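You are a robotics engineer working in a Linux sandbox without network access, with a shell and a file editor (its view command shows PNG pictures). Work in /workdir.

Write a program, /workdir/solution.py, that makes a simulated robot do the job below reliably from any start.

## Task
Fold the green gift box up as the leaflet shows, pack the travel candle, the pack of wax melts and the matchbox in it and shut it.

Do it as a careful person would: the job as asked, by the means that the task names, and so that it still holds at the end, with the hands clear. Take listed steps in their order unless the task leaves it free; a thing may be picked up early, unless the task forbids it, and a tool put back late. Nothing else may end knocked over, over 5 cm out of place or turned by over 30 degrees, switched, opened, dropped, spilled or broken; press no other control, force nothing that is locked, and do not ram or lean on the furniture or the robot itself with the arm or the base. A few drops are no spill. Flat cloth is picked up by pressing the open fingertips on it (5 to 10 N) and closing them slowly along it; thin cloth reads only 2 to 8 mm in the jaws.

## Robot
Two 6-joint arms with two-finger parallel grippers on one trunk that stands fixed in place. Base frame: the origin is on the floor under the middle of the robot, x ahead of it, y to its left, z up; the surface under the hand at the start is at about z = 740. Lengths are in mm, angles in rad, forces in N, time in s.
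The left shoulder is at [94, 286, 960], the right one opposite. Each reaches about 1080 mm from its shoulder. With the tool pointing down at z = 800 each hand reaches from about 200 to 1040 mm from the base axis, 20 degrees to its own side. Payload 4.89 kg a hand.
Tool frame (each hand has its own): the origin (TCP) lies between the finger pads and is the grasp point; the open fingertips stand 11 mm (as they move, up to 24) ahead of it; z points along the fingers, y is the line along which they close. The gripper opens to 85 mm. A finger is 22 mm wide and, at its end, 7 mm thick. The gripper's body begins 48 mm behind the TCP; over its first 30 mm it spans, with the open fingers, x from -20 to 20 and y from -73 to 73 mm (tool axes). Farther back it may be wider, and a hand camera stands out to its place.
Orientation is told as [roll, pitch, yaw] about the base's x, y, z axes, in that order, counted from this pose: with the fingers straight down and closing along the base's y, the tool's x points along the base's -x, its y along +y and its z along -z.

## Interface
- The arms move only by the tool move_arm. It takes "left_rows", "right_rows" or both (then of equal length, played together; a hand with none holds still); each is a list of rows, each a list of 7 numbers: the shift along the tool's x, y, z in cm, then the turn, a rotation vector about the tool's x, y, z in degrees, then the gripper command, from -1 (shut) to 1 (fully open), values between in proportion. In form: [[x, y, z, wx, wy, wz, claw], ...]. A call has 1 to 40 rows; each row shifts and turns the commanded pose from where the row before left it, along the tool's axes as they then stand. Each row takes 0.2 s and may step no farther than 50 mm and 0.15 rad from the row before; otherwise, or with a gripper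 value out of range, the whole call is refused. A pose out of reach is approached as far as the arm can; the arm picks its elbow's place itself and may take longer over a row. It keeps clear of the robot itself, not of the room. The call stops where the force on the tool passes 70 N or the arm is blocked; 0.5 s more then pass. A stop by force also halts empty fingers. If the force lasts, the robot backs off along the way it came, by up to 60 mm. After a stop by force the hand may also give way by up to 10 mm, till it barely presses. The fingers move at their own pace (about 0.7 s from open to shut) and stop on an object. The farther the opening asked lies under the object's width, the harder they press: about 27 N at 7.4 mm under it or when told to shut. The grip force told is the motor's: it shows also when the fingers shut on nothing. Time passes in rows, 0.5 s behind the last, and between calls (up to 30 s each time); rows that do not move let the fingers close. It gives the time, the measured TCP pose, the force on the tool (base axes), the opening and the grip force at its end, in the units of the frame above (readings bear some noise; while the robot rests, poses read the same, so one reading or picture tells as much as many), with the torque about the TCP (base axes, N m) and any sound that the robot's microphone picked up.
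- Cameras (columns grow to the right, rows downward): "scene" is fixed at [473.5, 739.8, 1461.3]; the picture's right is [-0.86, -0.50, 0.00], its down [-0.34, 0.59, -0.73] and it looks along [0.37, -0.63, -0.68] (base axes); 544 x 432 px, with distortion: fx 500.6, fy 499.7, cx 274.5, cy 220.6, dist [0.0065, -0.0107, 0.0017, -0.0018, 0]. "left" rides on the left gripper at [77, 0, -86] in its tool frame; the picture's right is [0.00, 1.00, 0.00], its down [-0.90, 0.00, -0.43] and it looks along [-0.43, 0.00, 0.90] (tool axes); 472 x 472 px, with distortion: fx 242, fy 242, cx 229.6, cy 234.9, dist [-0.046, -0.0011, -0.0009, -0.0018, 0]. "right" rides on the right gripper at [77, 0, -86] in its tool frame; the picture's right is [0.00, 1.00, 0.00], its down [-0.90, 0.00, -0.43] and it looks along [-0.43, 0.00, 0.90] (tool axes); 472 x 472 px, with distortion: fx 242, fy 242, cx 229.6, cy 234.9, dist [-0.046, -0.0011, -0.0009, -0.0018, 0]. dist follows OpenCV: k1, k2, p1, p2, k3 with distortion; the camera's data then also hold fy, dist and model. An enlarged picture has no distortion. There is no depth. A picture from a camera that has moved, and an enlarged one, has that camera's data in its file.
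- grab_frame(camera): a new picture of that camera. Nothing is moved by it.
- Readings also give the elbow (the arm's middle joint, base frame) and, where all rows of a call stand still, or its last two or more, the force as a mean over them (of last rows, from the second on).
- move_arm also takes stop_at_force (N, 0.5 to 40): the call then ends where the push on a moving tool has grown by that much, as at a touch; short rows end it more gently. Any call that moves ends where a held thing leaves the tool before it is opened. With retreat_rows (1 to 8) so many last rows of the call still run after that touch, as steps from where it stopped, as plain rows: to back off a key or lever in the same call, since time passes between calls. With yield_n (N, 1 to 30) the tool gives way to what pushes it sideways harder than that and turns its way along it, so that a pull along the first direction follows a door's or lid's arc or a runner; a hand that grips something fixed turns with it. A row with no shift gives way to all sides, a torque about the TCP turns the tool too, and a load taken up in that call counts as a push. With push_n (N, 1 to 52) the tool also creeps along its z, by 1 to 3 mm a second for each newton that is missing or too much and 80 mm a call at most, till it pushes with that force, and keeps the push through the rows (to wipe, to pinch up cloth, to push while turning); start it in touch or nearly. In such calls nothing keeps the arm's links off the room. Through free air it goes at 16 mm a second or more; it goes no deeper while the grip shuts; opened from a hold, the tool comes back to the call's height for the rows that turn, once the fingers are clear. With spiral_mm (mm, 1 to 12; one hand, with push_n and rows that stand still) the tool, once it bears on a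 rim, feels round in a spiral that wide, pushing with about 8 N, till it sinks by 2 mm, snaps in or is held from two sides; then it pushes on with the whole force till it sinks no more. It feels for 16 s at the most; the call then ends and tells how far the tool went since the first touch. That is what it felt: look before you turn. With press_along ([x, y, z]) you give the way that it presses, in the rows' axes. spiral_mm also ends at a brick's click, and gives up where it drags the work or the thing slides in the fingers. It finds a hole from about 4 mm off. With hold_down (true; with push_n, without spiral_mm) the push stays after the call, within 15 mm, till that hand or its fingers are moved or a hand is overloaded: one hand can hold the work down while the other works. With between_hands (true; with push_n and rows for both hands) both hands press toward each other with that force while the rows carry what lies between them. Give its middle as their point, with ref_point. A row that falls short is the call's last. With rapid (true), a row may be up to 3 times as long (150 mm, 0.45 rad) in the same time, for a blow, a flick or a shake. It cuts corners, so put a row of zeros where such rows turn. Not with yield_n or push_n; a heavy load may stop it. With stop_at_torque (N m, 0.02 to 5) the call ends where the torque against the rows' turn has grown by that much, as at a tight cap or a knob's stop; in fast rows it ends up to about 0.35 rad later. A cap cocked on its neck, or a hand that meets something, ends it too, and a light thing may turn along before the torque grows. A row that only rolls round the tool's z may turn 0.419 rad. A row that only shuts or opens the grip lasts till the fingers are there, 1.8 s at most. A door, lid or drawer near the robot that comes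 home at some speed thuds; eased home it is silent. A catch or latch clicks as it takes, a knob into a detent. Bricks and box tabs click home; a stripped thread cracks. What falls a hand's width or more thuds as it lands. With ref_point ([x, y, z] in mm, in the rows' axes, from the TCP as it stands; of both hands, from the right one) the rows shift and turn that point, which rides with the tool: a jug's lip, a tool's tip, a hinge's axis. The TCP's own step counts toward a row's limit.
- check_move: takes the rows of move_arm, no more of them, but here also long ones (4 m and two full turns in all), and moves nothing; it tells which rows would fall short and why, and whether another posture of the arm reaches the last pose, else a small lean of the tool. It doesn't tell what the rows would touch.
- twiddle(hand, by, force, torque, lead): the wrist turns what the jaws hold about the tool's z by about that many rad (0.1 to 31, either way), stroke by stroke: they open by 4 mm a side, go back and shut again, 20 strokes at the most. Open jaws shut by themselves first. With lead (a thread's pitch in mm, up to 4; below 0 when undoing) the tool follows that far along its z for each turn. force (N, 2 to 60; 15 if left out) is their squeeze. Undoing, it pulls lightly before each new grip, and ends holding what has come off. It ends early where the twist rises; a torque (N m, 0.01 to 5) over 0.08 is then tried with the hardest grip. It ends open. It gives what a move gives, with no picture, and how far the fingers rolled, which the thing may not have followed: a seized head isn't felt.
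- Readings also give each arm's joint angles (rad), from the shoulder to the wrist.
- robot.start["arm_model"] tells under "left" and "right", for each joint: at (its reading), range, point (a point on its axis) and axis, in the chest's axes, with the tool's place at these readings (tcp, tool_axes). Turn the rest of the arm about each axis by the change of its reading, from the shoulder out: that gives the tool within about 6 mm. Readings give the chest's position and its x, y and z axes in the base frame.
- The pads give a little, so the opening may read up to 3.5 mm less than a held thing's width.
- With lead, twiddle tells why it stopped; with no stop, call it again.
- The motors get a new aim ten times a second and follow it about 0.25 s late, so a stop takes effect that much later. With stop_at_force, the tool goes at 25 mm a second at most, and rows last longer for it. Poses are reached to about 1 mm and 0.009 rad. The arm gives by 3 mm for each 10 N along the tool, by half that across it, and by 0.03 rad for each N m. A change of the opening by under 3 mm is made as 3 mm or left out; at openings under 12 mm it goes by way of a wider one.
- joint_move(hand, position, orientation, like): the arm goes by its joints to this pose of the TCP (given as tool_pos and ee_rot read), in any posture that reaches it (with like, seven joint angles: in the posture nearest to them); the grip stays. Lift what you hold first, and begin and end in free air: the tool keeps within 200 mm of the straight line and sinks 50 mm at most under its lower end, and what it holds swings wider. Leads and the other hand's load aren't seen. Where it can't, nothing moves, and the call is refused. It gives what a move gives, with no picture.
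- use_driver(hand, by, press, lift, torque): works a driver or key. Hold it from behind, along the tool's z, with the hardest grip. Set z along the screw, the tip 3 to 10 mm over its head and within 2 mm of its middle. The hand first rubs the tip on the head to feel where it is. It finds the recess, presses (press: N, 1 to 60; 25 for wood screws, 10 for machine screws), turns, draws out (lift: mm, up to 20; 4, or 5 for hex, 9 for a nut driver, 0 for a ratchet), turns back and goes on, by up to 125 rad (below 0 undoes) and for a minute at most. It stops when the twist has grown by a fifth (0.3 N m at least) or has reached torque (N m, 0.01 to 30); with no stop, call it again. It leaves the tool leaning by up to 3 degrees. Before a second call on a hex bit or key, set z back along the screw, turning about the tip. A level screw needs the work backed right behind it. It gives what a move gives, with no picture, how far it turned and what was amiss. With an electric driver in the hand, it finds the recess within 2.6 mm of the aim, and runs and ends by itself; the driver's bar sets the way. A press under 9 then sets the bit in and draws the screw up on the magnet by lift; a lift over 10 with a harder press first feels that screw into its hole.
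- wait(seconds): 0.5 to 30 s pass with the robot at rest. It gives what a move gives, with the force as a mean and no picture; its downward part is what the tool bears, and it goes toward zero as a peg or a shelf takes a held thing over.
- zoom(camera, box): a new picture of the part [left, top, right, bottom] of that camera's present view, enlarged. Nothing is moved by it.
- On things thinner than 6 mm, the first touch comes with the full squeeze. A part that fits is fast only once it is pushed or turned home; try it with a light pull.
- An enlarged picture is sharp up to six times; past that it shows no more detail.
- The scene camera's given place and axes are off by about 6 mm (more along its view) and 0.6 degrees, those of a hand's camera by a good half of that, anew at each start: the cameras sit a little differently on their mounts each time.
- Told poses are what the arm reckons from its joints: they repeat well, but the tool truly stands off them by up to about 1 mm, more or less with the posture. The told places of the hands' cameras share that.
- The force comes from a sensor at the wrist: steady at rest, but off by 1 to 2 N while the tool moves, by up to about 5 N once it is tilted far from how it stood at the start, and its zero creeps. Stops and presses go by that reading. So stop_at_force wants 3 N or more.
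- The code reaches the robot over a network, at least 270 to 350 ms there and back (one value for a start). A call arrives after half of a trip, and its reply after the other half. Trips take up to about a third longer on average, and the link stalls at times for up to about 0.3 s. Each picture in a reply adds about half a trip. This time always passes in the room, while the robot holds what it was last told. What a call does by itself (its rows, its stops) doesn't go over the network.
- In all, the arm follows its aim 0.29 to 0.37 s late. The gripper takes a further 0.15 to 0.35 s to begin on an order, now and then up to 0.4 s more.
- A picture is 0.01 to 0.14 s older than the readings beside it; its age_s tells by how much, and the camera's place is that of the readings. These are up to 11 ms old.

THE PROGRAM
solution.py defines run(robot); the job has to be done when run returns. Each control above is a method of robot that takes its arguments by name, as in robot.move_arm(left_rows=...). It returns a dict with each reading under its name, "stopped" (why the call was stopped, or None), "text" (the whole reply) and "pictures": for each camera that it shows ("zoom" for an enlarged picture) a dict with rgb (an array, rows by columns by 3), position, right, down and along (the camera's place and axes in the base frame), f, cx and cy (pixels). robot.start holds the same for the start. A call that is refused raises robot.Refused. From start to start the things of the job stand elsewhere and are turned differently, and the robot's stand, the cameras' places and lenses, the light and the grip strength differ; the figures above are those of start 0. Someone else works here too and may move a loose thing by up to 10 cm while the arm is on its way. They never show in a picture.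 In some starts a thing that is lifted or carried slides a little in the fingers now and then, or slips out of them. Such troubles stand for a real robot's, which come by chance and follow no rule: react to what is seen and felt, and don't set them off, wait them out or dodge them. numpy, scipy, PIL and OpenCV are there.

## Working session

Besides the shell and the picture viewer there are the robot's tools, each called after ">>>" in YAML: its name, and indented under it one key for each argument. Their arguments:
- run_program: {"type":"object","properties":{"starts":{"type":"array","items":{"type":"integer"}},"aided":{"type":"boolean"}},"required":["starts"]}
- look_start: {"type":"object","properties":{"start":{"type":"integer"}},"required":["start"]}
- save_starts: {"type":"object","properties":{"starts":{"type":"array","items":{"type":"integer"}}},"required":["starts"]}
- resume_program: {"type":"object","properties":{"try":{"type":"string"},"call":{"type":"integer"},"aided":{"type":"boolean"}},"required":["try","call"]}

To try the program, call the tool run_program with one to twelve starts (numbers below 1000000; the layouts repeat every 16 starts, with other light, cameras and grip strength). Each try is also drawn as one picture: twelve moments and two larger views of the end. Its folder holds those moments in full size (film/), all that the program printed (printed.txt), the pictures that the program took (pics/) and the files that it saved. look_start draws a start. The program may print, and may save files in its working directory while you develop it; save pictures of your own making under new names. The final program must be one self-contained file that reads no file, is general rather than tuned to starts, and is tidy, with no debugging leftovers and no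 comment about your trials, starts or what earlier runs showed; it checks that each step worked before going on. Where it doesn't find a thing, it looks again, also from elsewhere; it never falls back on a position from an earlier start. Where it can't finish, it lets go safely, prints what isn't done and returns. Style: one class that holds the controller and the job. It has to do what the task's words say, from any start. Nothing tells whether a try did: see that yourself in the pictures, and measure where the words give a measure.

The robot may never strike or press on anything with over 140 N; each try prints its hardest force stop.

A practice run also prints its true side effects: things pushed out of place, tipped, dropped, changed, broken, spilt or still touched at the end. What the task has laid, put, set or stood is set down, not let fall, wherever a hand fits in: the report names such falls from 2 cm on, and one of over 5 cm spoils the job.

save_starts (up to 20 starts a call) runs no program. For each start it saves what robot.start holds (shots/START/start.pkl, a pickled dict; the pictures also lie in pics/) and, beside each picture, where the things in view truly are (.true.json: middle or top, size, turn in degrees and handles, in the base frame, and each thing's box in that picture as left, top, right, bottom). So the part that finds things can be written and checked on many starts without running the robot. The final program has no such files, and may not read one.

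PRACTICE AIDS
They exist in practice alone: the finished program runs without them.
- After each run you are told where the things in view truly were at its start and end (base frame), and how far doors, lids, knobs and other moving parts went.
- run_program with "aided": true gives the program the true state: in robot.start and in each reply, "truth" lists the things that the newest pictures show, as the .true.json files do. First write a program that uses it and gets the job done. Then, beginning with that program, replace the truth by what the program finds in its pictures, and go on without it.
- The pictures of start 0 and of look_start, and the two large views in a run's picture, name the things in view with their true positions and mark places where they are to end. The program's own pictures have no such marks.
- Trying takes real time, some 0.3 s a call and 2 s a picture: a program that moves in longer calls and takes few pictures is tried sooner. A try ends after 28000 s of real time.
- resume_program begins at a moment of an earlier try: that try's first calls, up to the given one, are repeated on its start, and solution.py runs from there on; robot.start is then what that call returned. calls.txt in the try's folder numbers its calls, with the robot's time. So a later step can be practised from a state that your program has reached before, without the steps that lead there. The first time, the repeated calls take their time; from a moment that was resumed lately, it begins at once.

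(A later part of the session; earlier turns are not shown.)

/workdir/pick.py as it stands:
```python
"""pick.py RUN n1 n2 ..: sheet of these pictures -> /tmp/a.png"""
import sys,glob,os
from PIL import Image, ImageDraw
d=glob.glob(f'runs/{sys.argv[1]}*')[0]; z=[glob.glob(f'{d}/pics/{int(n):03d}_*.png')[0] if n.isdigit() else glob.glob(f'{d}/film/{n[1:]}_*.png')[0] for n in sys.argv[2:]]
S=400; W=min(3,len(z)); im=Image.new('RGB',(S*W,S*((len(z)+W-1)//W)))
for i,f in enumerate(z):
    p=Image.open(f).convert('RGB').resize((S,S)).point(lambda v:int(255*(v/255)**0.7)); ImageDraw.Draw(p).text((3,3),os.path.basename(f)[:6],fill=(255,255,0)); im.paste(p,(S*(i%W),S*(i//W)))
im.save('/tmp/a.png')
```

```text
truly, at the end (base frame, mm): green gift box middle [564.0, -417.0, 741.0], turned -99.0 degrees; travel candle middle [571.0, -464.0, 755.0], turned -78.0 degrees; green gift box inside top [568.0, -418.0, 742.0], turned -99.0 degrees; matchbox middle [550.0, -408.0, 750.0], turned 171.0 degrees; green gift box right wall top middle [550.0, -505.0, 801.0], turned to 89.0 degrees (shut 90.0, open 0.0); green gift box right back ear middle [579.0, -509.0, 769.0], turned to 89.5 degrees (shut 90.0, open 0.0); green gift box right lid wing middle [550.0, -499.0, 777.0], turned to 89.6 degrees (shut 90.0, open 0.0); green gift box right outer wall middle [549.0, -507.0, 771.0], turned to 89.6 degrees (shut 90.0, open 0.0); green gift box right inner wall middle [550.0, -502.0, 772.0], turned to 91.1 degrees (shut 90.0, open 0.0); green gift box right front ear middle [520.0, -500.0, 770.0], turned to 89.5 degrees (shut 90.0, open 0.0); green gift box lid middle [564.0, -417.0, 799.0], turned to 91.0 degrees (shut 90.0, open 0.0); green gift box back wall middle [616.0, -426.0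, 771.0], turned to 91.1 degrees (shut 90.0, open 0.0); green gift box left wall top middle [578.0, -330.0, 801.0], turned to 88.7 degrees (shut 90.0, open 0.0); green gift box tuck flap middle [513.0, -409.0, 770.0], turned to 88.6 degrees (shut 90.0, open 0.0); green gift box front wall middle [511.0, -409.0, 771.0], turned to 89.3 degrees (shut 90.0, open 0.0); green gift box left outer wall middle [578.0, -327.0, 771.0], turned to 89.6 degrees (shut 90.0, open 0.0)
truly, parts that move: green gift box left inner wall turns from 90 (shut) to 0 (open) degrees: 0 at the start, 0 to 95.8 on the way, 91.6 at the end; green gift box left front ear turns from 90 (shut) to 0 (open) degrees: -0 at the start, -1.3 to 155.5 on the way, 89.7 at the end; green gift box left wall top turns from 90 (shut) to 0 (open) degrees: 0 at the start, 0 to 100 on the way, 88.7 at the end; green gift box left outer wall turns from 90 (shut) to 0 (open) degrees: -0 at the start, -0 to 90.6 on the way, 89.6 at the end; green gift box right front ear turns from 90 (shut) to 0 (open) degrees: -0 at the start, -4.5 to 154.6 on the way, 89.5 at the end; green gift box front wall turns from 90 (shut) to 0 (open) degrees: 0 at the start, -16.1 to 141.7 on the way, 89.3 at the end; green gift box left back ear turns from 90 (shut) to 0 (open) degrees: 0 at the start, 0 to 161.2 on the way, 89.8 at the end; green gift box right outer wall turns from 90 (shut) to 0 (open) degrees: -0 at the start, -0.5 to 90.5 on the way, 89.6 at the end
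The matchbox has slipped from the right hand.
The box is folded, packed and shut.

start 671: the program ran to its end; ended at 716 s after 275 calls; force stops 0; side effects: none; picture: runs/074_start671/film.png
truly, at the start (base frame, mm): green gift box middle [755.0, 193.0, 741.0], turned -33.0 degrees; travel candle middle [685.0, 551.0, 753.0], turned 175.0 degrees; green gift box inside top [758.0, 196.0, 742.0], turned -33.0 degrees; pack of wax melts middle [877.0, -54.0, 749.0], turned -110.0 degrees; matchbox middle [779.0, -209.0, 748.0], turned -56.0 degrees; green gift box left inner wall middle [600.0, 293.0, 741.0], turned to -0.0 degrees (shut 90.0, open 0.0); green gift box left wall top middle [626.0, 276.0, 741.0], turned to -0.0 degrees (shut 90.0, open 0.0); green gift box left outer wall middle [654.0, 258.0, 741.0], turned to -0.0 degrees (shut 90.0, open 0.0); green gift box left back ear middle [706.0, 322.0, 741.0], turned to 0.0 degrees (shut 90.0, open 0.0); green gift box left lid wing middle [757.0, 390.0, 741.0], turned to 0.0 degrees (shut 90.0, open 0.0); green gift box left front ear middle [617.0, 184.0, 741.0], turned to -0.0 degrees (shut 90.0, open 0.0); green gift box back wall middle [801.0, 263.0, 741.0], turned to -0.0 degrees (shut 90.0, open 0.0); green gift box lid middle [845.0, 332.0, 741.0], turned to -0.0 degrees (shut 90.0, open 0.0); green gift box front wall middle [711.0, 123.0, 741.0], turned to 0.0 degrees (shut 90.0, open 0.0); green gift box tuck flap middle [888.0, 399.0, 741.0], turned to -0.0 degrees (shut 90.0, open 0.0); green gift box right front ear middle [805.0, 64.0, 741.0], turned to -0.0 degrees (shut 90.0, open 0.0)
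truly, at the end (base frame, mm): green gift box middle [692.0, 191.0, 741.0], turned -90.0 degrees; travel candle middle [685.0, 551.0, 753.0], turned 175.0 degrees; green gift box inside top [696.0, 191.0, 742.0], turned -90.0 degrees; pack of wax melts middle [877.0, -54.0, 749.0], turned -110.0 degrees; matchbox middle [779.0, -209.0, 748.0], turned -56.0 degrees; green gift box tuck flap middle [749.0, 191.0, 933.0], turned to 0.6 degrees (shut 90.0, open 0.0); green gift box left lid wing middle [747.0, 296.0, 855.0], turned to 0.2 degrees (shut 90.0, open 0.0); green gift box left wall top middle [692.0, 280.0, 801.0], turned to 88.9 degrees (shut 90.0, open 0.0); green gift box left outer wall middle [692.0, 282.0, 771.0], turned to 89.5 degrees (shut 90.0, open 0.0); green gift box left front ear middle [661.0, 280.0, 770.0], turned to 89.5 degrees (shut 90.0, open 0.0); green gift box left inner wall middle [692.0, 277.0, 772.0], turned to 90.5 degrees (shut 90.0, open 0.0); green gift box left back ear middle [722.0, 280.0, 770.0], turned to 89.5 degrees (shut 90.0, open 0.0); green gift box lid middle [747.0, 191.0, 853.0], turned to -0.6 degrees (shut 90.0, open 0.0); green gift box front wall middle [638.0, 191.0, 771.0], turned to 89.3 degrees (shut 90.0, open 0.0); green gift box right wall top middle [692.0, 103.0, 801.0], turned to 89.4 degrees (shut 90.0, open 0.0); green gift box right lid wing middle [747.0, 86.0, 855.0], turned to 0.3 degrees (shut 90.0, open 0.0)
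truly, parts that move: green gift box left inner wall turns from 90 (shut) to 0 (open) degrees: -0 at the start, -0 to 105.3 on the way, 90.5 at the end; green gift box left wall top turns from 90 (shut) to 0 (open) degrees: -0 at the start, -0 to 101.8 on the way, 88.9 at the end; green gift box left outer wall turns from 90 (shut) to 0 (open) degrees: -0 at the start, -0.7 to 90.4 on the way, 89.5 at the end; green gift box left back ear turns from 90 (shut) to 0 (open) degrees: 0 at the start, 0 to 161.2 on the way, 89.5 at the end; green gift box left lid wing turns from 90 (shut) to 0 (open) degrees: 0 at the start, 0 to 0.2 on the way, 0.2 at the end; green gift box left front ear turns from 90 (shut) to 0 (open) degrees: -0 at the start, -1.3 to 154.6 on the way, 89.5 at the end; green gift box back wall turns from 90 (shut) to 0 (open) degrees: -0 at the start, -0.7 to 137.9 on the way, 89.3 at the end; green gift box lid turns from 90 (shut) to 0 (open) degrees: -0 at the start, -0.7 to 0.5 on the way, -0.6 at the end
Stopped, as the travel candle does not get into the box. Not done: pack the things; fold the lid's wings; fold the tuck flap; shut the lid.
```

```bash
cd /workdir; ls runs/074_start671/pics | grep png | tail -32 | tr '\n' ' '; echo; sed -n 195,280p runs/074_start671/calls.txt | tr '\n' ';'; echo; ls runs/074_start653/pics | grep png | tr '\n' ' '; sed -n 70,110p runs/074_start653/calls.txt | tr '\n' ';'
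```

```text
062_zoom.png 069_zoom.png 070_zoom.png 082_zoom.png 083_zoom.png 102_zoom.png 104_zoom.png 105_zoom.png 129_zoom.png 130_zoom.png 150_zoom.png 151_zoom.png 159_zoom.png 160_zoom.png 170_zoom.png 171_zoom.png 204_zoom.png 205_zoom.png 232_zoom.png 233_zoom.png 244_zoom.png 245_zoom.png 247_zoom.png 255_zoom.png 262_zoom.png 269_zoom.png 277_zoom.png 284_zoom.png 292_zoom.png 299_zoom.png 306_zoom.png 313_zoom.png 
195 580.3 s move_arm;196 582.5 s move_arm;197 584.0 s move_arm;198 587.0 s move_arm;199 588.1 s move_arm;200 590.4 s move_arm;201 591.8 s move_arm;202 595.7 s move_arm;203 598.4 s move_arm;204 598.7 s zoom;205 599.2 s zoom;206 602.9 s move_arm;207 603.4 s zoom;208 605.4 s move_arm;209 607.1 s move_arm;210 609.1 s move_arm;211 611.3 s move_arm;212 612.7 s move_arm;213 614.3 s move_arm;214 614.7 s zoom;215 616.7 s move_arm;216 618.5 s move_arm;217 620.7 s move_arm;218 622.6 s move_arm;219 624.0 s move_arm;220 625.7 s move_arm;221 626.1 s zoom;222 628.0 s move_arm;223 629.8 s move_arm;224 631.8 s move_arm;225 634.0 s move_arm;226 635.4 s move_arm;227 637.0 s move_arm;228 637.5 s zoom;229 639.5 s move_arm;230 641.2 s move_arm;231 643.2 s move_arm;232 645.5 s move_arm;233 647.0 s move_arm;234 648.6 s move_arm;235 648.9 s zoom;236 650.8 s move_arm;237 652.7 s move_arm;238 654.9 s move_arm;239 657.1 s move_arm;240 658.6 s move_arm;241 660.2 s move_arm;242 660.6 s zoom;243 662.5 s move_arm;244 664.3 s move_arm;245 666.5 s move_arm;246 668.7 s move_arm;247 670.0 s move_arm;248 671.7 s move_arm;249 672.2 s zoom;250 674.1 s move_arm;251 676.0 s move_arm;252 678.2 s move_arm;253 680.4 s move_arm;254 681.9 s move_arm;255 683.6 s move_arm;256 684.0 s zoom;257 686.0 s move_arm;258 687.8 s move_arm;259 689.8 s move_arm;260 692.1 s move_arm;261 693.5 s move_arm;262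 695.1 s move_arm;263 695.5 s zoom;264 697.4 s move_arm;265 699.2 s move_arm;266 701.2 s move_arm;267 703.2 s move_arm;268 704.6 s move_arm;269 706.2 s move_arm;270 706.6 s zoom;271 708.6 s move_arm;272 710.4 s move_arm;273 712.5 s move_arm;274 714.7 s move_arm;275 716.0 s move_arm;
000_left.png 000_right.png 000_scene.png 002_zoom.png 005_zoom.png 006_scene.png 008_zoom.png 009_scene.png 011_zoom.png 029_zoom.png 052_zoom.png 053_zoom.png 062_zoom.png 063_zoom.png 072_zoom.png 073_zoom.png 083_zoom.png 084_zoom.png 088_zoom.png 090_zoom.png 094_zoom.png 098_zoom.png 100_zoom.png 104_zoom.png 105_zoom.png 111_zoom.png 112_zoom.png 122_zoom.png 123_zoom.png 70 162.9 s zoom;71 168.7 s move_arm;72 169.1 s zoom;73 171.5 s move_arm;74 174.7 s move_arm;75 175.0 s zoom;76 179.2 s move_arm;77 182.0 s move_arm;78 182.3 s zoom;79 185.5 s move_arm;80 185.8 s zoom;81 188.0 s move_arm;82 192.8 s move_arm;83 193.1 s zoom;84 193.7 s zoom;85 198.0 s move_arm;86 199.4 s move_arm;87 201.3 s move_arm;88 207.8 s move_arm;89 208.1 s zoom;90 208.6 s zoom;91 211.8 s move_arm;92 214.8 s move_arm;93 217.1 s move_arm;94 218.2 s move_arm;95 220.0 s move_arm;96 223.2 s move_arm;97 227.0 s move_arm;98 229.2 s move_arm;99 229.5 s zoom;100 230.0 s zoom;101 232.7 s move_arm;102 233.9 s move_arm;
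```

```bash
cd /workdir; cat parts/c_move.py
```

```text
class GiftBoxJob:
    """A step that fails for good raises RuntimeError."""

    def __init__(self, robot):
        self.robot = robot
        self.now = robot.start
        self.aim = {hand: self.pose(hand) for hand in HANDS}
        self.jaw = {hand: min(85.0, self.now[hand + "_opening"]) for hand in HANDS}
        self.busy, self.yielding = set(), set()
        self.load = dict.fromkeys(HANDS)
        self.clicks = 0
        self.mount = {camera: np.eye(4) for camera in ("scene", *HANDS)}
        self.calibrated = False
        self.first_pictures = robot.start["pictures"]
        self.on_hand = {hand: within(self.pose(hand), camera_pose(self.first_pictures[hand])) for hand in HANDS}
        # Until the table is seen, all that lies ahead at its height counts as solid.
        self.table, self.ends, self.clutter = flat(300, 0, -90, TABLE_Z), vec(-700, 700), None
        self.box, self.angles = None, {}
        self.things, self.packed, self.snags = {}, [], 0
        self.places, self.holder, self.closer, self.swing = {}, None, None, None

    # ------------------------------------------------------------------ moving

    def pose(self, hand):
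        axes = Rotation.from_euler("xyz", self.now[hand + "_ee_rot"]).as_matrix() @ TOOL_DOWN
        return rigid(self.now[hand + "_tool_pos"], axes)

    def joints(self, hand):
        return np.delete(self.now[hand + "_joint angles"], 2)

    def arm(self, hand):
        return place_arm(hand, self.joints(hand), self.jaw[hand])[1]

    def go(self, hand, *path, step=30.0, twist=0.12, **options):
        """Moves through poses or (pose, opening) pairs; None stands still for a row.
        Returns whether the end was reached without a touch or the loss of the load."""
        goals, pose, opening = [], self.aim[hand], self.jaw[hand]
        for entry in path:
            goal, width = entry if isinstance(entry, tuple) else (entry, opening)
            goal = pose if goal is None else goal
            need = max(gap(pose, goal) / step, np.linalg.norm(turn_between(pose, goal)) / twist)
            count = max(1, int(np.ceil(need - 1e-6)))
            goals += [(blend(pose, goal, k / count), opening + (width - opening) * k / count) for k in range(1, count + 1)]
            pose, opening = goal, width
        if hand not in self.yielding:
            self.make_way(OTHER[hand], swept(hand, [pose for pose, _ in goals[::-2]]))
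        for first in range(0, len(goals), 40):
            stopped, row = self.send(hand, goals[first:first + 40], options)
            if not stopped:
                continue
            rest = goals[first + row - 1:]
            if "left the tool" in stopped and self.load[hand]:
                print(f"The {self.load[hand]} has slipped from the {hand} hand.")
                return False
            if "left the tool" in stopped:
                # Card that only slides off the pads stops the move, too.
                return self.go(hand, *rest, step=step * 1.05, twist=twist * 1.05, **options)
            if "stop_at_force" in options:
                return False
            # A jolt, as of tabs that snap home, is over at once; so the hand feels its way on.
            if "force" in stopped and not options and self.go(hand, *rest, step=step * 1.05, twist=twist * 1.05, stop_at_force=15):
                return True
            raise RuntimeError(f"the {hand} hand was {stopped}")
        return True

    def send(self, hand, goals, options):
        """Plays up to 40 rows and keeps track of the commanded pose. Returns why and in which row it stopped."""
        poses = [self.aim[hand]] + [pose for pose, _ in goals]
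        rows = [[*map(float, within(a, b)[:3, 3] / 10), *map(float, np.degrees(turn_between(a, b))),
                 float(np.clip(opening / 42.5 - 1, -1, 1))] for a, (b, opening) in zip(poses, goals)]
        self.take_reply(self.robot.move_arm(**{hand + "_rows": rows}, **options))
        stopped, at, row = self.now["stopped"], self.pose(hand), len(goals)
        self.aim[hand] = poses[-1]
        if stopped:
            named = re.search(r"row (\d+)", stopped)
            row = min(int(named.group(1)), row) if named else 1
            a, line = poses[row - 1], poses[row][:3, 3] - poses[row - 1][:3, 3]
            on_line = "row's line" in stopped and line @ line > 0.01
            self.aim[hand] = shifted(a, line * ((at - a)[:3, 3] @ line) / (line @ line)) if on_line else at
        elif hand + " hand out of reach" in self.now["text"]:
            self.aim[hand] = at
        elif "push_n" in options:
            self.aim[hand] = rigid(at[:3, 3] - 5 * UP, poses[-1][:3, :3])
        self.jaw[hand] = goals[row - 1][1]
        return stopped, row

    def take_reply(self, reply):
        self.now = reply
        self.clicks += sum(sounds.count("click") for sounds in re.findall(r"heard:(.*)", reply["text"]))

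    def settle(self, hand):
        """In free air, the commanded pose is the measured one."""
        at = self.pose(hand)
        self.aim[hand] = blend(self.aim[hand], at, 1.0 if gap(at, self.aim[hand]) > 1.6 else 0.3)

    def set_jaw(self, hand, opening):
        self.go(hand, (None, opening), None, None)

    def withdraw(self, hand, by=55.0, up=0.0, opening=None):
        if opening is not None:
            self.set_jaw(hand, opening)
        self.go(hand, shifted(backed(self.aim[hand], by), up * UP))
        self.settle(hand)
        self.busy.discard(hand)

    def press(self, hand, newtons, *path, **options):
        """Presses down on what lies under the fingertips, along a path if one is given."""
        down = self.aim[hand][:3, :3].T @ -UP
        return self.go(hand, *(path or [None] * 5), push_n=newtons, press_along=down.tolist(), **options)

    def wait(self, seconds):
        self.take_reply(self.robot.wait(seconds=seconds))

    def room(self, balls, near=()):
        """For each posture, the arm's least distance to the furniture, the robot's beam and the points `near`."""
        radius, index = balls[..., 3], np.arange(balls.shape[1])
        x, y, z = np.moveaxis(carry(np.linalg.inv(self.table), balls[..., :3]), -1, 0)
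        inside = np.minimum(x - self.ends[0], self.ends[1] - x)
        apart = [np.linalg.norm(np.maximum(0, [-inside, -y, z]), axis=0) + 25 * (radius < 20),
                 np.linalg.norm(np.maximum(0, np.dstack([x - self.ends[0], y, z]) - COUNTER), axis=2),
                 np.where(index >= FIRST_WRIST_BALL, np.hypot(*np.maximum(0, [balls[..., 0] - 175, balls[..., 2] - 798])), np.inf),
                 np.where(index >= FIRST_HAND_BALL, inside + 60, np.inf)]
        if self.clutter is not None:
            apart.append(np.hypot(self.clutter.query(np.dstack([x, y]))[0], np.maximum(0, z - 290)))
        if len(near):
            apart.append(cKDTree(near).query(balls[..., :3], distance_upper_bound=200)[0] - 25 * (index < FIRST_HAND_BALL))
        return (np.min(apart, axis=0) - radius).min(1)

    def loose_points(self, without=None, card=None):
        """Points on the things that lie about and on the card, which is where it is now unless its points are given."""
        if card is None:
            card = np.zeros((0, 3)) if self.box is None else carry(self.box, card_points(self.angles))
        return np.vstack([card] + [carry(pose, top_points(name)) for name, pose in self.things.items() if name != without])

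    def route(self, hand, goal, opening, beside, margin=22):
        """Postures that lead to the goal clear of everything, `beside` being the other arm; or None."""
        def ways_out(pose):
            inward = unit(ARM_BASE * (1, -SIDE[hand], 0) - pose[:3, 3] * (1, 1, 0))
            poses = [shifted(backed(pose, back), up * UP + pull * inward) for back, up, pull in (
                (0, 0, 0), (60, 0, 0), (0, 60, 0), (0, 140, 0), (0, 230, 0), (60, 100, 0), (0, 70, 70), (0, 170, 130))]
            if self.load[hand]:
                poses += [shifted(pose, frame[:3, :3] @ (aside, 0, up)) for aside in (-280, -180, 180, 280)
                          for frame, up in ((self.table, 20), (self.table, 55), (self.box, 55))]
            joints = solve_arm(hand, poses)
            return joints[~np.isnan(joints[:, 0])]

        def postures(corners):
            return np.vstack([corners[:1]] + [np.linspace(a, b, int(abs(b - a) @ LEVERS / 25) + 2)[1:]
                                              for a, b in zip(corners, corners[1:])])

        def effort(corners):
            travelled = (abs(np.diff(corners, axis=0)) @ LEVERS).sum()
            if not self.load[hand]:
                return travelled
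            # A load is carried low and over the table.
            _, depth, height = carry(np.linalg.inv(self.table), place_arm(hand, postures(corners)[::3])[0][:, :3, 3]).T
            return travelled + 6 * height.max() + 30 * max(0, 55 - depth.min())

        def is_clear(joints):
            poses, balls = place_arm(hand, joints, max(opening, self.jaw[hand]))
            if self.load[hand]:
                balls = np.hstack([balls, np.c_[poses[:, :3] @ (0, 0, 24, 1), np.full(len(poses), 38)][:, None]])
            room = self.room(balls, near)
            gone = np.r_[0, np.cumsum(np.linalg.norm(np.diff(balls[:, FIRST_HAND_BALL:, :3], axis=0), axis=2).max(1))]

            def enough(room):
                return (room > np.minimum(margin, np.minimum(room[0] + gone / 5, room[-1] + (gone[-1] - gone) / 5)) - 4).all()
            return enough(room) and (beside is None or enough(room_between(balls, beside)))

        start, end, near = self.joints(hand), solve_arm(hand, goal)[0], self.loose_points(self.load[hand])
        pairs = list(itertools.product([start, *ways_out(self.aim[hand])[1:]], ways_out(goal)))
        random = np.random.default_rng(0)
        detours = [(a, (a + b) / 2 + random.normal(0, 0.35, 6) * (1, 1, 1, 1, 0.6, 0.3), b)
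                   for a, b in (pairs[k] for k in random.integers(len(pairs), size=250))]
        for choices in (pairs, [way for way in detours if ((way[1] > JOINT_LOW) & (way[1] < JOINT_HIGH)).all()]):
            for corners in sorted((np.array([start, *via, end]) for via in choices), key=effort):
                if is_clear(postures(corners)):
                    return [postures(leg) for leg in zip(corners, corners[1:]) if abs(leg[1] - leg[0]).max() > 0.01]
        return None

    def travel(self, hand, goal, opening=None, then=()):
        """Goes to a pose by a clear way. An idle other arm first makes way for this and for the poses `then`."""
        opening = self.jaw[hand] if opening is None else opening
        other, ahead = OTHER[hand], solve_arm(hand, poses_of([goal, *then]))
        if np.isnan(ahead).any():
            raise RuntimeError(f"the {hand} hand cannot reach its work")
        if hand not in self.busy:
            self.settle(hand)
        if other not in self.busy:
            legs = self.route(hand, goal, opening, None) or []
            self.make_way(other, place_arm(hand, np.vstack([ahead] + [leg[::3] for leg in legs]))[1])
        if room_between(place_arm(hand, ahead[0], opening)[1], self.arm(other))[0] < -15:
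            raise RuntimeError(f"the {other} arm is in the way")
        legs = self.route(hand, goal, opening, self.arm(other))
        if legs is None and len(then):
            legs = self.route(hand, goal, opening, self.arm(other), 8)
        if legs is None:
            raise RuntimeError(f"the {hand} hand has no clear way")
        return self.follow(hand, legs, goal, opening)

    def follow(self, hand, legs, goal, opening):
        path, step = [], 30 if self.load[hand] else 45
        for leg in legs:
            poses = place_arm(hand, leg)[0]
            rows = np.cumsum([0] + [max(gap(a, b) / step, np.linalg.norm(turn_between(a, b)) / 0.13)
                                    for a, b in zip(poses, poses[1:])])
            marks = np.interp(np.linspace(0, rows[-1], int(rows[-1] * 1.05) + 2)[1:], rows, np.arange(len(leg)))
            path += [*place_arm(hand, leg[0] + np.outer(marks / (len(leg) - 1), leg[-1] - leg[0]))[0], None]
        path = path[:-2] + [goal, goal]
        path = path[:len(path) // 2] + [(pose, opening) for pose in path[len(path) // 2:]]
        arrived = self.go(hand, *path, step=step, twist=0.13)
        if arrived and gap(self.pose(hand), goal) > 12:
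            raise RuntimeError(f"the {hand} hand did not arrive")
        self.settle(hand)
        if arrived and gap(self.aim[hand], goal) > 1.5:
            return self.go(hand, goal)
        return arrived

    def make_way(self, hand, balls):
        """Moves an idle arm out of the way of the other arm's coming postures."""
        if hand in self.busy or not len(balls) or room_between(self.arm(hand), balls)[0] > 15:
            return
        spots = itertools.product(np.arange(self.ends[0] + 180, self.ends[1], 70), (-220, -140, -60, 40, 160, 280), (200, 300, 420))
        joints = solve_arm(hand, [tool(spot, -UP, ARM_BASE * (1, -SIDE[hand], 1) - spot) for spot in carry(self.table, list(spots))])
        joints = joints[joints[:, 2] > 0.5]
        rests, arms = place_arm(hand, joints)
        near, beside = self.loose_points(), self.arm(OTHER[hand])
        for margin in (70, 25):
            roomy = (k for k in np.argsort(abs(joints - self.joints(hand)) @ LEVERS) if min(
                room_between(arms[[k]], balls), room_between(arms[[k]], beside), self.room(arms[[k]], near) + 30) > margin)
            for k in itertools.islice(roomy, 0, 24, 3):
                legs = self.route(hand, rests[k], self.jaw[hand], beside)
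                if legs is not None:
                    self.yielding.add(hand)
                    self.follow(hand, legs, rests[k], self.jaw[hand])
                    self.yielding.clear()
                    return
```

```bash
cd /workdir; python3 pick.py 074_start671 244 245 247 255 262 269 313 f11; cp /tmp/a.png /tmp/b.png; python3 pick.py 074_start653 111 112 122 123 f10 f11
```

```text
(no output)
```

View /tmp/b.png

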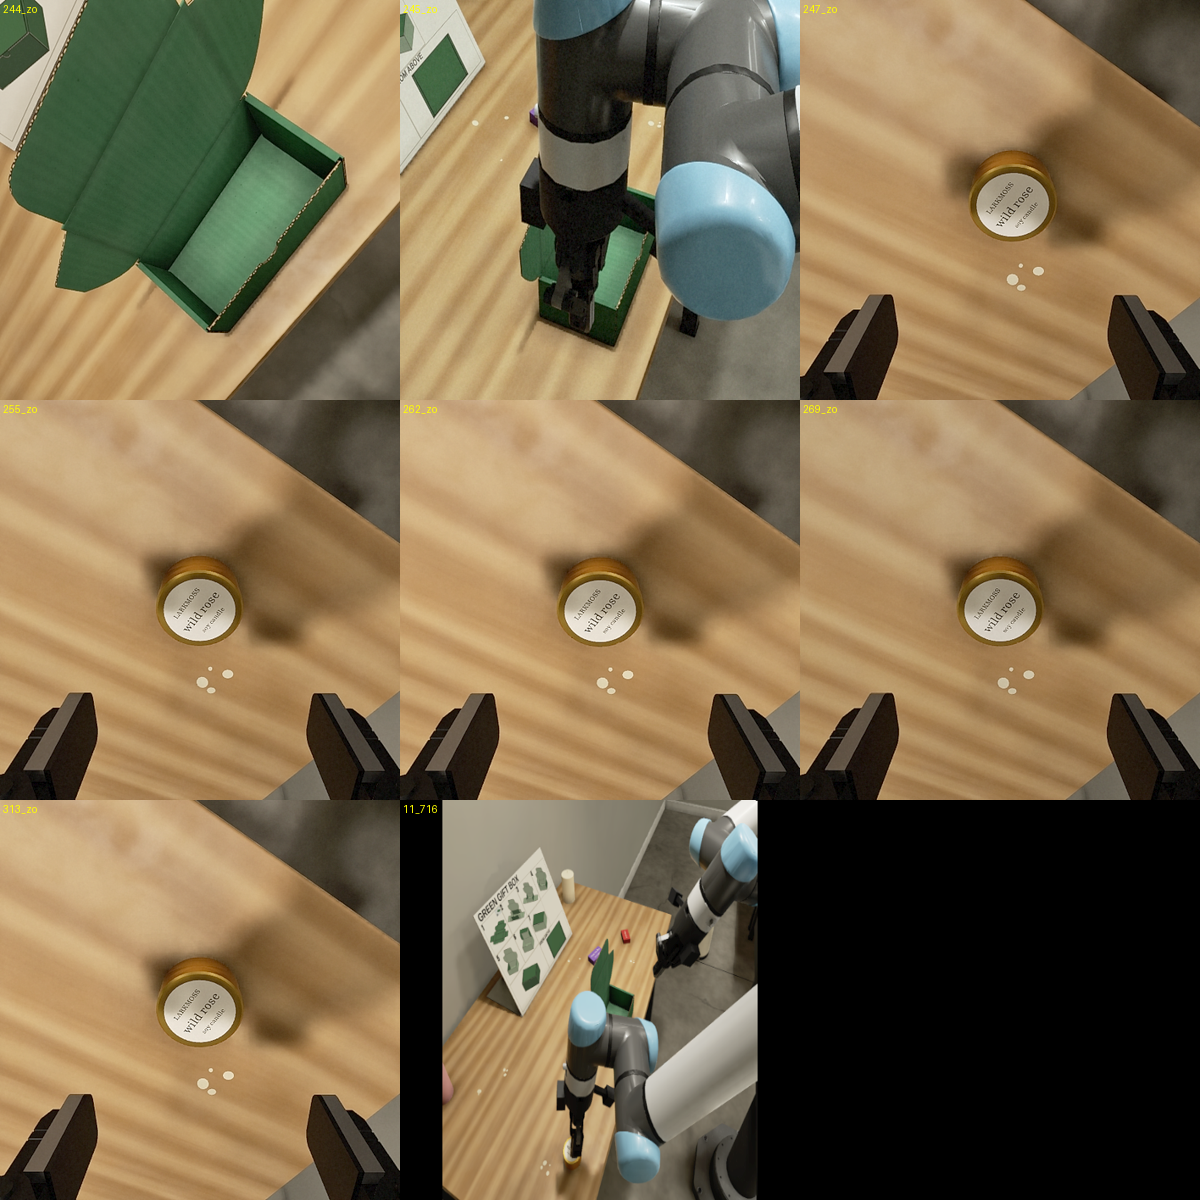

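View /tmp/a.png

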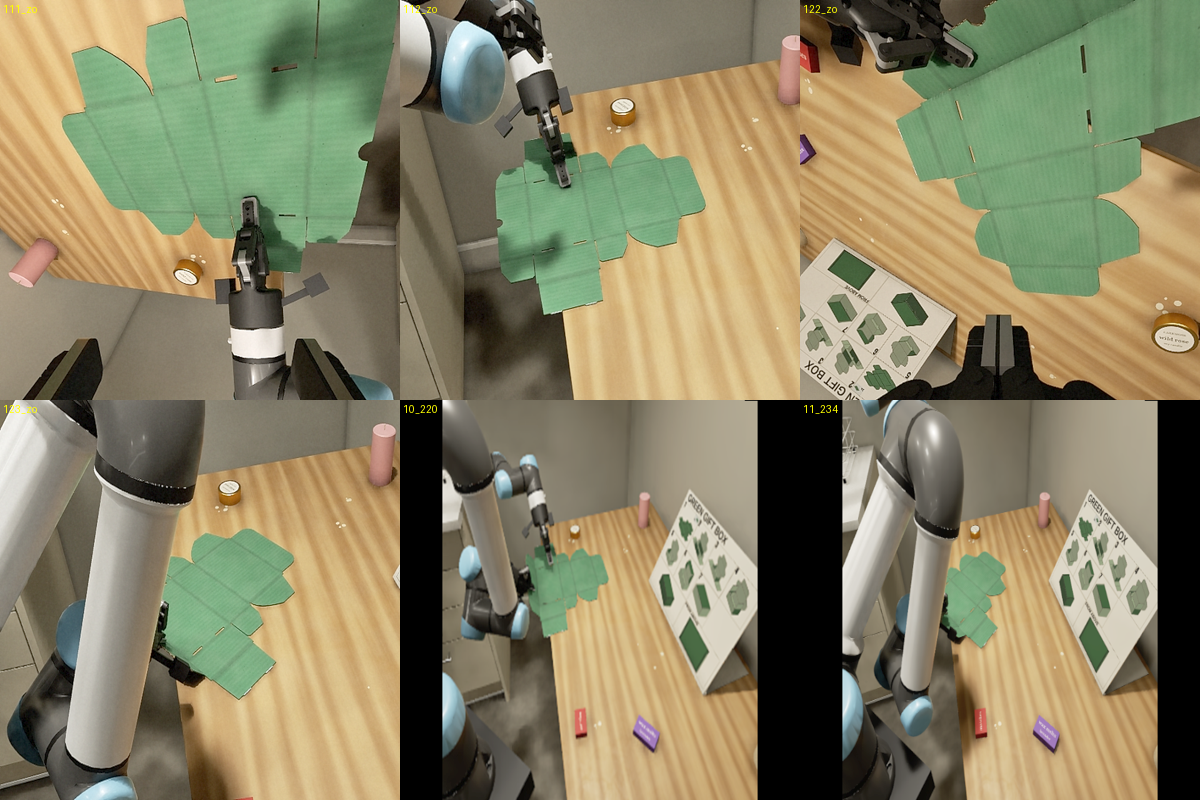

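```bash
cd /workdir; cat peek_solution.py; grep -n "^THINGS" -A16 parts/*.py; grep -n "def packing_grips" -B22 -A22 parts/b_paths.py; grep -n "def table_pin" -A12 parts/b_paths.py; grep -n "def tipping_path" -A10 parts/b_paths.py; grep -n "def reachable" -A6 parts/*.py; cat planstat.py
```

```text
import pickle, numpy as np
def run(robot):
    s = robot.start
    pickle.dump({k: v for k, v in s.items()}, open('peek.pkl', 'wb'))
    for k in ('stopped', 'left_tool_pos', 'left_ee_rot', 'left_ft_force', 'left_opening', 'left_joint angles', 'right_tool_pos', 'right_ee_rot', 'right_ft_force', 'right_opening', 'right_joint angles'):
        print(k, s.get(k))
    print(s['text'][:700])
    for c in ('scene', 'left', 'right'):
        robot.grab_frame(camera=c)
parts/a_head.py:31:THINGS = {
parts/a_head.py-32-    CANDLE: dict(size=(56, 56, 26), place=(18, 12), push=(29, 7), bite=11, offset=0),
parts/a_head.py-33-    MELTS: dict(size=(72, 40, 18), place=(-26, 4), push=(-24, 0), bite=11, offset=0),
parts/a_head.py-34-    MATCHBOX: dict(size=(56, 36, 17), place=(-2, -16), push=None, bite=9, offset=4),
parts/a_head.py-35-}
parts/a_head.py-36-# The diameter of the white label on the candle's lid.
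parts/a_head.py-37-LABEL = 47.0
parts/a_head.py-38-
parts/a_head.py-39-# The box, in its own frame: origin under the middle of its floor, x to the right, y towards the lid.
parts/a_head.py-40-CARD = 1.5
parts/a_head.py-41-HALF_X, HALF_Y = 90.7, 53.6
parts/a_head.py-42-EAR_X, WING_X, RIM = 88.4, 82.5, 4.7
parts/a_head.py-43-LID_Y, TUCK_Y, BALANCE_Y = 113.6, 218.1, 57.0
parts/a_head.py-44-OVERHANG, KNEE = 28.0, 32.0
parts/a_head.py-45-STAGES = ("edge", "tipping", "ears", "first wall", "second wall", "packing", "closing")
parts/a_head.py-46-# What a place costs the plan if it leaves an arm next to no room.
parts/a_head.py-47-TIGHT = 15
108-    side = SIDE[hand]
109-    return tool((side * (HALF_X + 6.2), -12, 59.2), (-side * sin(25), 0, -cos(25)), side * X)
110-
111-
112-def thing_grip(name, heading=0.0, lean=10.0):
113-    """Pose and opening of a hand that holds a thing, in the frame of the thing's middle. As they are left out,
114-    `heading` and `lean` give the grip for packing."""
115-    thing = THINGS[name]
116-    length, width, height = thing["size"]
117-    across = length if heading % 180 else width
118-    tip = (thing["offset"] * (across == width), 0, max(height - thing["bite"], 3 + 11 * abs(sin(lean))) - height / 2)
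119-    return flat(0, 0, heading) @ tool(tip, (-sin(lean), 0, -cos(lean)), X, across), across
120-
121-
122-def thing_grips(name, leans, step):
123-    return [thing_grip(name, heading, lean) for lean in leans for heading in range(0, 360, 30 if name == CANDLE else step)]
124-
125-
126-def moving_grips(name):
127-    return thing_grips(name, (0, 12, -15, 25, -28, -40), 90)
128-
129-
130:def packing_grips(name):
131-    return thing_grips(name, (10,), 180)
132-
133-
134-def packing_path(name, place):
135-    """The thing comes in over the front wall, under the lid's overhang, and down to its place."""
136-    x, y, z = place
137-    pose = flat(x, y, -90, CARD + THINGS[name]["size"][2] / 2) @ thing_grip(name)[0]
138-    return [shifted(pose, by) for by in ((0, -35 - y, 90), (0, -max(0, y), 62), (0, 0, z + 8), (0, 0, z))]
139-
140-
141-def pushing_path(name):
142-    """One open finger pushes the thing aside, while the hand tilts to keep the other clear of the wall."""
143-    thing = THINGS[name]
144-    (x, y), (dx, dy), (_, width, height) = thing["place"], thing["push"], thing["size"]
145-    side, lean = np.sign(dx), turn(X, 10)
146-    return [tool((x - side * (width / 2 + 3.5 * (tilt == 0)) + dx * share, y + dy * share,
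147-                  CARD + height - thing["bite"] + 2 * share),
148-                 lean @ (side * sin(tilt) * X - cos(tilt) * UP), lean @ -Y, width + 7, -side * X)
149-            for share, tilt in ((0, 0), (0, 9), (0.25, 16), (0.5, 22), (0.75, 27), (1, 31))]
150-
151-
152-def nudging_path(spot, height, shift):
5:def table_pin(hand, panel):
6-    """Shut fingertips just over the floor or the tuck flap of the flat card, the hand leaning to its own side."""
7-    x, y, lean = {"floor": (55, 22, -0.2), "tuck": (62, 255, 0.3)}[panel]
8-    return tool((SIDE[hand] * x, y, 7), (-0.8 * SIDE[hand], -lean, -1), -Y)
9-
10-
11-def front_grip(hand, angle=90.0, tipped=0.0):
12-    """The hand holds the front wall at `angle`, with the floor `tipped` about its back crease."""
13-    side = SIDE[hand]
14-    grip = tool((35 * side, -HALF_Y - 23, CARD / 2), (-side * sin(25), cos(25), 0), side * X)
15-    return hinge((0, HALF_Y, CARD / 2), -X, tipped) @ folded("front", {"front": angle}) @ grip
16-
17-
18:def tipping_path(hand):
19-    """The floor is tipped over until the back crease is folded far enough to stay up."""
20-    return [shifted(front_grip(hand, 50 - 68 * tipped / 140, tipped), (1 + sin(tipped)) * UP) for tipped in range(0, 141, 10)]
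21-
22-
23-def leaning_path(hand):
24-    """The fingertips lean the back wall and the lid away from the box's floor."""
25-    side = SIDE[hand]
26-    return [tool(carry(folded("lid", {"back": angle}), (side * 60, LID_Y + 35, 7)), (-0.8 * side, 0.6, -1), -Y)
27-            for angle in (88, 66, 44)]
28-
parts/a_head.py:301:def reachable(hand, poses):
parts/a_head.py-302-    return not np.isnan(solve_arm(hand, poses)).any()
parts/a_head.py-303-
parts/a_head.py-304-
parts/a_head.py-305-def camera_pose(picture):
parts/a_head.py-306-    return rigid(picture["position"], np.column_stack([picture[axis] for axis in ("right", "down", "along")]))
parts/a_head.py-307-
"""plan margins per layout:  python3 planstat.py starts..."""
import sys
from fake import *
from multiprocessing import Pool
def slack(box, scenes):
    e = min(np.nanmin(solve_arm(h, box @ poses_of(p))[:, 2]) for sc in scenes for h, p in sc.items())
    return 817*(1-np.cos(e/2))
def fails(box, scenes):
    bad = 0
    for dx, dy, da in [(4,0,0),(-4,0,0),(0,4,0),(0,-4,0),(0,0,1.2),(0,0,-1.2)]:
        bad += any(not reachable(h, box @ flat(dx, dy, da) @ poses_of(p)) for sc in scenes for h, p in sc.items())
    return bad
def one(a):
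    n, dx = a
    f = Fake(n); j = Dry(f); plan = j.plan
    def shifted_plan(): j.ends = j.ends + dx; plan()
    j.plan = shifted_plan
    j.survey(); H = j.holder
    S = dict(zip(STAGES, (edge_stage(H), tipping_stage(H), ear_stage(H), first_wall_stage(H, j.swing), second_wall_stage(OTHER[H]), packing_stage(j.closer), closing_stage(j.closer))))
    out = f'{n:3d}{dx:+3d} {H[0]}{j.closer[0]}{j.swing:2d} '
    for k in STAGES:
        w = within(j.table, j.places[k]); sc = [{h: poses_of(p) for h, p in s.items()} for s in S[k]]
        out += f'| {w[0,3]:4.0f},{w[1,3]:3.0f},{heading_of(w):3.0f} r{min(99,slack(j.places[k], S[k])):2.0f} m{j.ease(j.places[k], sc):2.0f}' + ('!%d' % fails(j.places[k], S[k]) if fails(j.places[k], S[k]) else '  ')
    return out
if __name__ == '__main__':
    with Pool(4) as p:
        for line in p.imap(one, [(int(a), dx) for a in sys.argv[1:] for dx in (-10, 0, 10)]): print(line, flush=True)
```

```bash
cd /workdir; sed -i "s/'left_opening', /'left_opening', 'left_grasp_force', /" peek_solution.py; cp peek_solution.py solution.py; python3 planstat.py 13 14 8
```

```text
 13-10 rr30 | -230, 26, -0 r66 m28  | -110,  0, 53 r46 m28  |   10,105, 30 r40 m28  |  -20, 68, 15 r18 m28  |  -20, 68, 15 r35 m28  |   10, 90, 30 r18 m26  |   10, 90, 30 r99 m15  
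 13 +0 rr30 | -220, 26, -0 r68 m28  | -100,  0, 53 r49 m28  |    5,105, 30 r40 m28  |  -25, 68, 15 r19 m28  |  -25, 68, 15 r36 m28  |    5, 90, 30 r17 m24  |    5, 90, 30 r99 m17  
 13+10 rr30 | -225, 26, -0 r67 m28  | -105,  0, 53 r48 m28  |   15,105, 30 r41 m27  |  -30, 68, 15 r20 m28  |  -30, 68, 15 r36 m28  |    0, 90, 30 r16 m22  |    0, 90, 30 r99 m14  
 14-10 rr30 |   14, 26, -0 r58 m28  |   74,  0, 52 r21 m28  |   74, 90, 30 r19 m28  |   74, 78, 25 r23 m28  |   74, 90, 20 r21 m28  |  209,105, 35 r18 m28  |  209,105, 35 r88 m27  
 14 +0 rr30 |   24, 26, -0 r60 m28  |   84,  0, 52 r24 m28  |   84, 90, 30 r22 m28  |   84, 78, 25 r21 m28  |   84, 90, 20 r20 m28  |  189, 90, 35 r30 m28  |  189, 90, 35 r99 m28  
 14+10 rr30 |   19, 26, -0 r59 m28  |   79,  0, 52 r23 m28  |   79, 90, 30 r20 m28  |   79, 78, 25 r23 m28  |   79, 90, 20 r21 m28  |  184, 90, 35 r29 m28  |  184, 90, 35 r99 m28  
  8-10 rl 0 |  145, 26,  0 r99 m28  |  220,  0, 30 r19 m28  |  145,105, 25 r22 m28  |  145,105, 25 r99 m28  |  175,105, 55 r19 m28  |  190,105, 30 r99 m28  |  190,105, 30 r24 m28  
  8 +0 rl 0 |  125, 26,  0 r95 m28  |  230, -0, 30 r25 m28  |  125,105, 30 r21 m28  |  125,105,  0 r99 m28  |  125,105, 65 r19 m28  |  155,105, 35 r99 m28  |  155,105, 35 r26 m28  
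  8+10 rl 0 |  150, 26,  0 r99 m28  |  225,  0, 30 r22 m28  |  150,105, 25 r26 m28  |  150,105, 25 r99 m28  |  150,105, 60 r20 m28  |  150,105, 35 r99 m28  |  150,105, 35 r22 m28  
```

>>> resume_program:
  try: "074_start671"
  call: 210

```text
start 671: the program ran to its end; ended at 611 s after 3 calls; force stops 0; side effects: none; picture: runs/075_start671/film.png
truly, at the start (base frame, mm): green gift box middle [755.0, 193.0, 741.0], turned -33.0 degrees; travel candle middle [685.0, 551.0, 753.0], turned 175.0 degrees; green gift box inside top [758.0, 196.0, 742.0], turned -33.0 degrees; pack of wax melts middle [877.0, -54.0, 749.0], turned -110.0 degrees; matchbox middle [779.0, -209.0, 748.0], turned -56.0 degrees; green gift box left inner wall middle [600.0, 293.0, 741.0], turned to -0.0 degrees (shut 90.0, open 0.0); green gift box left wall top middle [626.0, 276.0, 741.0], turned to -0.0 degrees (shut 90.0, open 0.0); green gift box left outer wall middle [654.0, 258.0, 741.0], turned to -0.0 degrees (shut 90.0, open 0.0); green gift box left back ear middle [706.0, 322.0, 741.0], turned to 0.0 degrees (shut 90.0, open 0.0); green gift box left lid wing middle [757.0, 390.0, 741.0], turned to 0.0 degrees (shut 90.0, open 0.0); green gift box left front ear middle [617.0, 184.0, 741.0], turned to -0.0 degrees (shut 90.0, open 0.0); green gift box back wall middle [801.0, 263.0, 741.0], turned to -0.0 degrees (shut 90.0, open 0.0); green gift box lid middle [845.0, 332.0, 741.0], turned to -0.0 degrees (shut 90.0, open 0.0); green gift box front wall middle [711.0, 123.0, 741.0], turned to 0.0 degrees (shut 90.0, open 0.0); green gift box tuck flap middle [888.0, 399.0, 741.0], turned to -0.0 degrees (shut 90.0, open 0.0); green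 gift box right front ear middle [805.0, 64.0, 741.0], turned to -0.0 degrees (shut 90.0, open 0.0)
truly, at the end (base frame, mm): green gift box middle [692.0, 191.0, 741.0], turned -90.0 degrees; travel candle middle [685.0, 551.0, 753.0], turned 175.0 degrees; green gift box inside top [696.0, 191.0, 742.0], turned -90.0 degrees; pack of wax melts middle [877.0, -54.0, 749.0], turned -110.0 degrees; matchbox middle [779.0, -209.0, 748.0], turned -56.0 degrees; green gift box tuck flap middle [749.0, 191.0, 933.0], turned to 0.6 degrees (shut 90.0, open 0.0); green gift box left outer wall middle [692.0, 282.0, 771.0], turned to 89.5 degrees (shut 90.0, open 0.0); green gift box left wall top middle [692.0, 280.0, 801.0], turned to 88.9 degrees (shut 90.0, open 0.0); green gift box left lid wing middle [747.0, 296.0, 855.0], turned to 0.2 degrees (shut 90.0, open 0.0); green gift box left inner wall middle [692.0, 277.0, 772.0], turned to 90.5 degrees (shut 90.0, open 0.0); green gift box lid middle [747.0, 191.0, 853.0], turned to -0.6 degrees (shut 90.0, open 0.0); green gift box front wall middle [638.0, 191.0, 771.0], turned to 89.3 degrees (shut 90.0, open 0.0); green gift box right wall top middle [692.0, 103.0, 801.0], turned to 89.4 degrees (shut 90.0, open 0.0); green gift box right lid wing middle [747.0, 86.0, 855.0], turned to 0.3 degrees (shut 90.0, open 0.0); green gift box right inner wall middle [692.0, 105.0, 772.0], turned to 89.9 degrees (shut 90.0, open 0.0); green gift box right outer wall middle [692.0, 100.0, 771.0], turned to 89.6 degrees (shut 90.0, open 0.0)
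truly, parts that move: green gift box left inner wall turns from 90 (shut) to 0 (open) degrees: -0 at the start, -0 to 105.3 on the way, 90.5 at the end; green gift box left wall top turns from 90 (shut) to 0 (open) degrees: -0 at the start, -0 to 101.8 on the way, 88.9 at the end; green gift box left outer wall turns from 90 (shut) to 0 (open) degrees: -0 at the start, -0.7 to 90.4 on the way, 89.5 at the end; green gift box left back ear turns from 90 (shut) to 0 (open) degrees: 0 at the start, 0 to 161.2 on the way, 89.5 at the end; green gift box left lid wing turns from 90 (shut) to 0 (open) degrees: 0 at the start, 0 to 0.2 on the way, 0.2 at the end; green gift box left front ear turns from 90 (shut) to 0 (open) degrees: -0 at the start, -1.3 to 154.6 on the way, 89.5 at the end; green gift box back wall turns from 90 (shut) to 0 (open) degrees: -0 at the start, -0.7 to 137.9 on the way, 89.3 at the end; green gift box lid turns from 90 (shut) to 0 (open) degrees: -0 at the start, -0.7 to 0.5 on the way, -0.6 at the end
stopped None
left_tool_pos [680.9, 549.1, 788.3]
left_ee_rot [-0.002, -0.175, 0.522]
left_ft_force [-0.8, -0.5, 0.0]
left_opening 52.4
left_grasp_force 0.1
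left_joint angles [-0.412, 0.585, 0.0, 1.88, 2.637, 1.588, 0.11]
right_tool_pos [532.2, 253.0, 1034.9]
right_ee_rot [-0.45, 0.314, 2.133]
right_ft_force [0.6, 1.9, -1.7]
right_opening 0.0
right_joint angles [0.918, 0.684, 0.0, 1.096, 2.129, 1.997, -1.363]
clock: 609.1
left_tool_pos: [680.9, 549.1, 788.3]
left_ee_rot: [-0.002, -0.175, 0.522]
left_ft_force: [-0.8, -0.5, 0.0]
left_mean force: [-0.61, -0.44, 0.1]
left_moment: [0.07, -0.11, 0.01]
left_opening: 52.4
left_grasp_force: 0.1
left_joint angles: [-0.412, 0.585, 0.0, 1.88, 2.637, 1.588, 0.11]
left_elbow: [278.1, 507.0, 1315.0]
right_tool_pos: [532.2, 253.0, 1034.9]
right_ee_rot: [-0.45, 0.314, 2.133]
right_ft_force: [0.6, 1.9, -1.7]
right_mean force: [0.73, 1.81, -1.51]
right_moment: [-0.17, -0.08, -0.21]
right_opening: 0.0
right_grasp_force: 20.8
right_joint angles: [0.918, 0.684, 0.0, 1.096, 2.129, 1.997, -1.363]
right_elbow: [217.9, -201.9, 1288.9]
left joints allow a turn about the to
```

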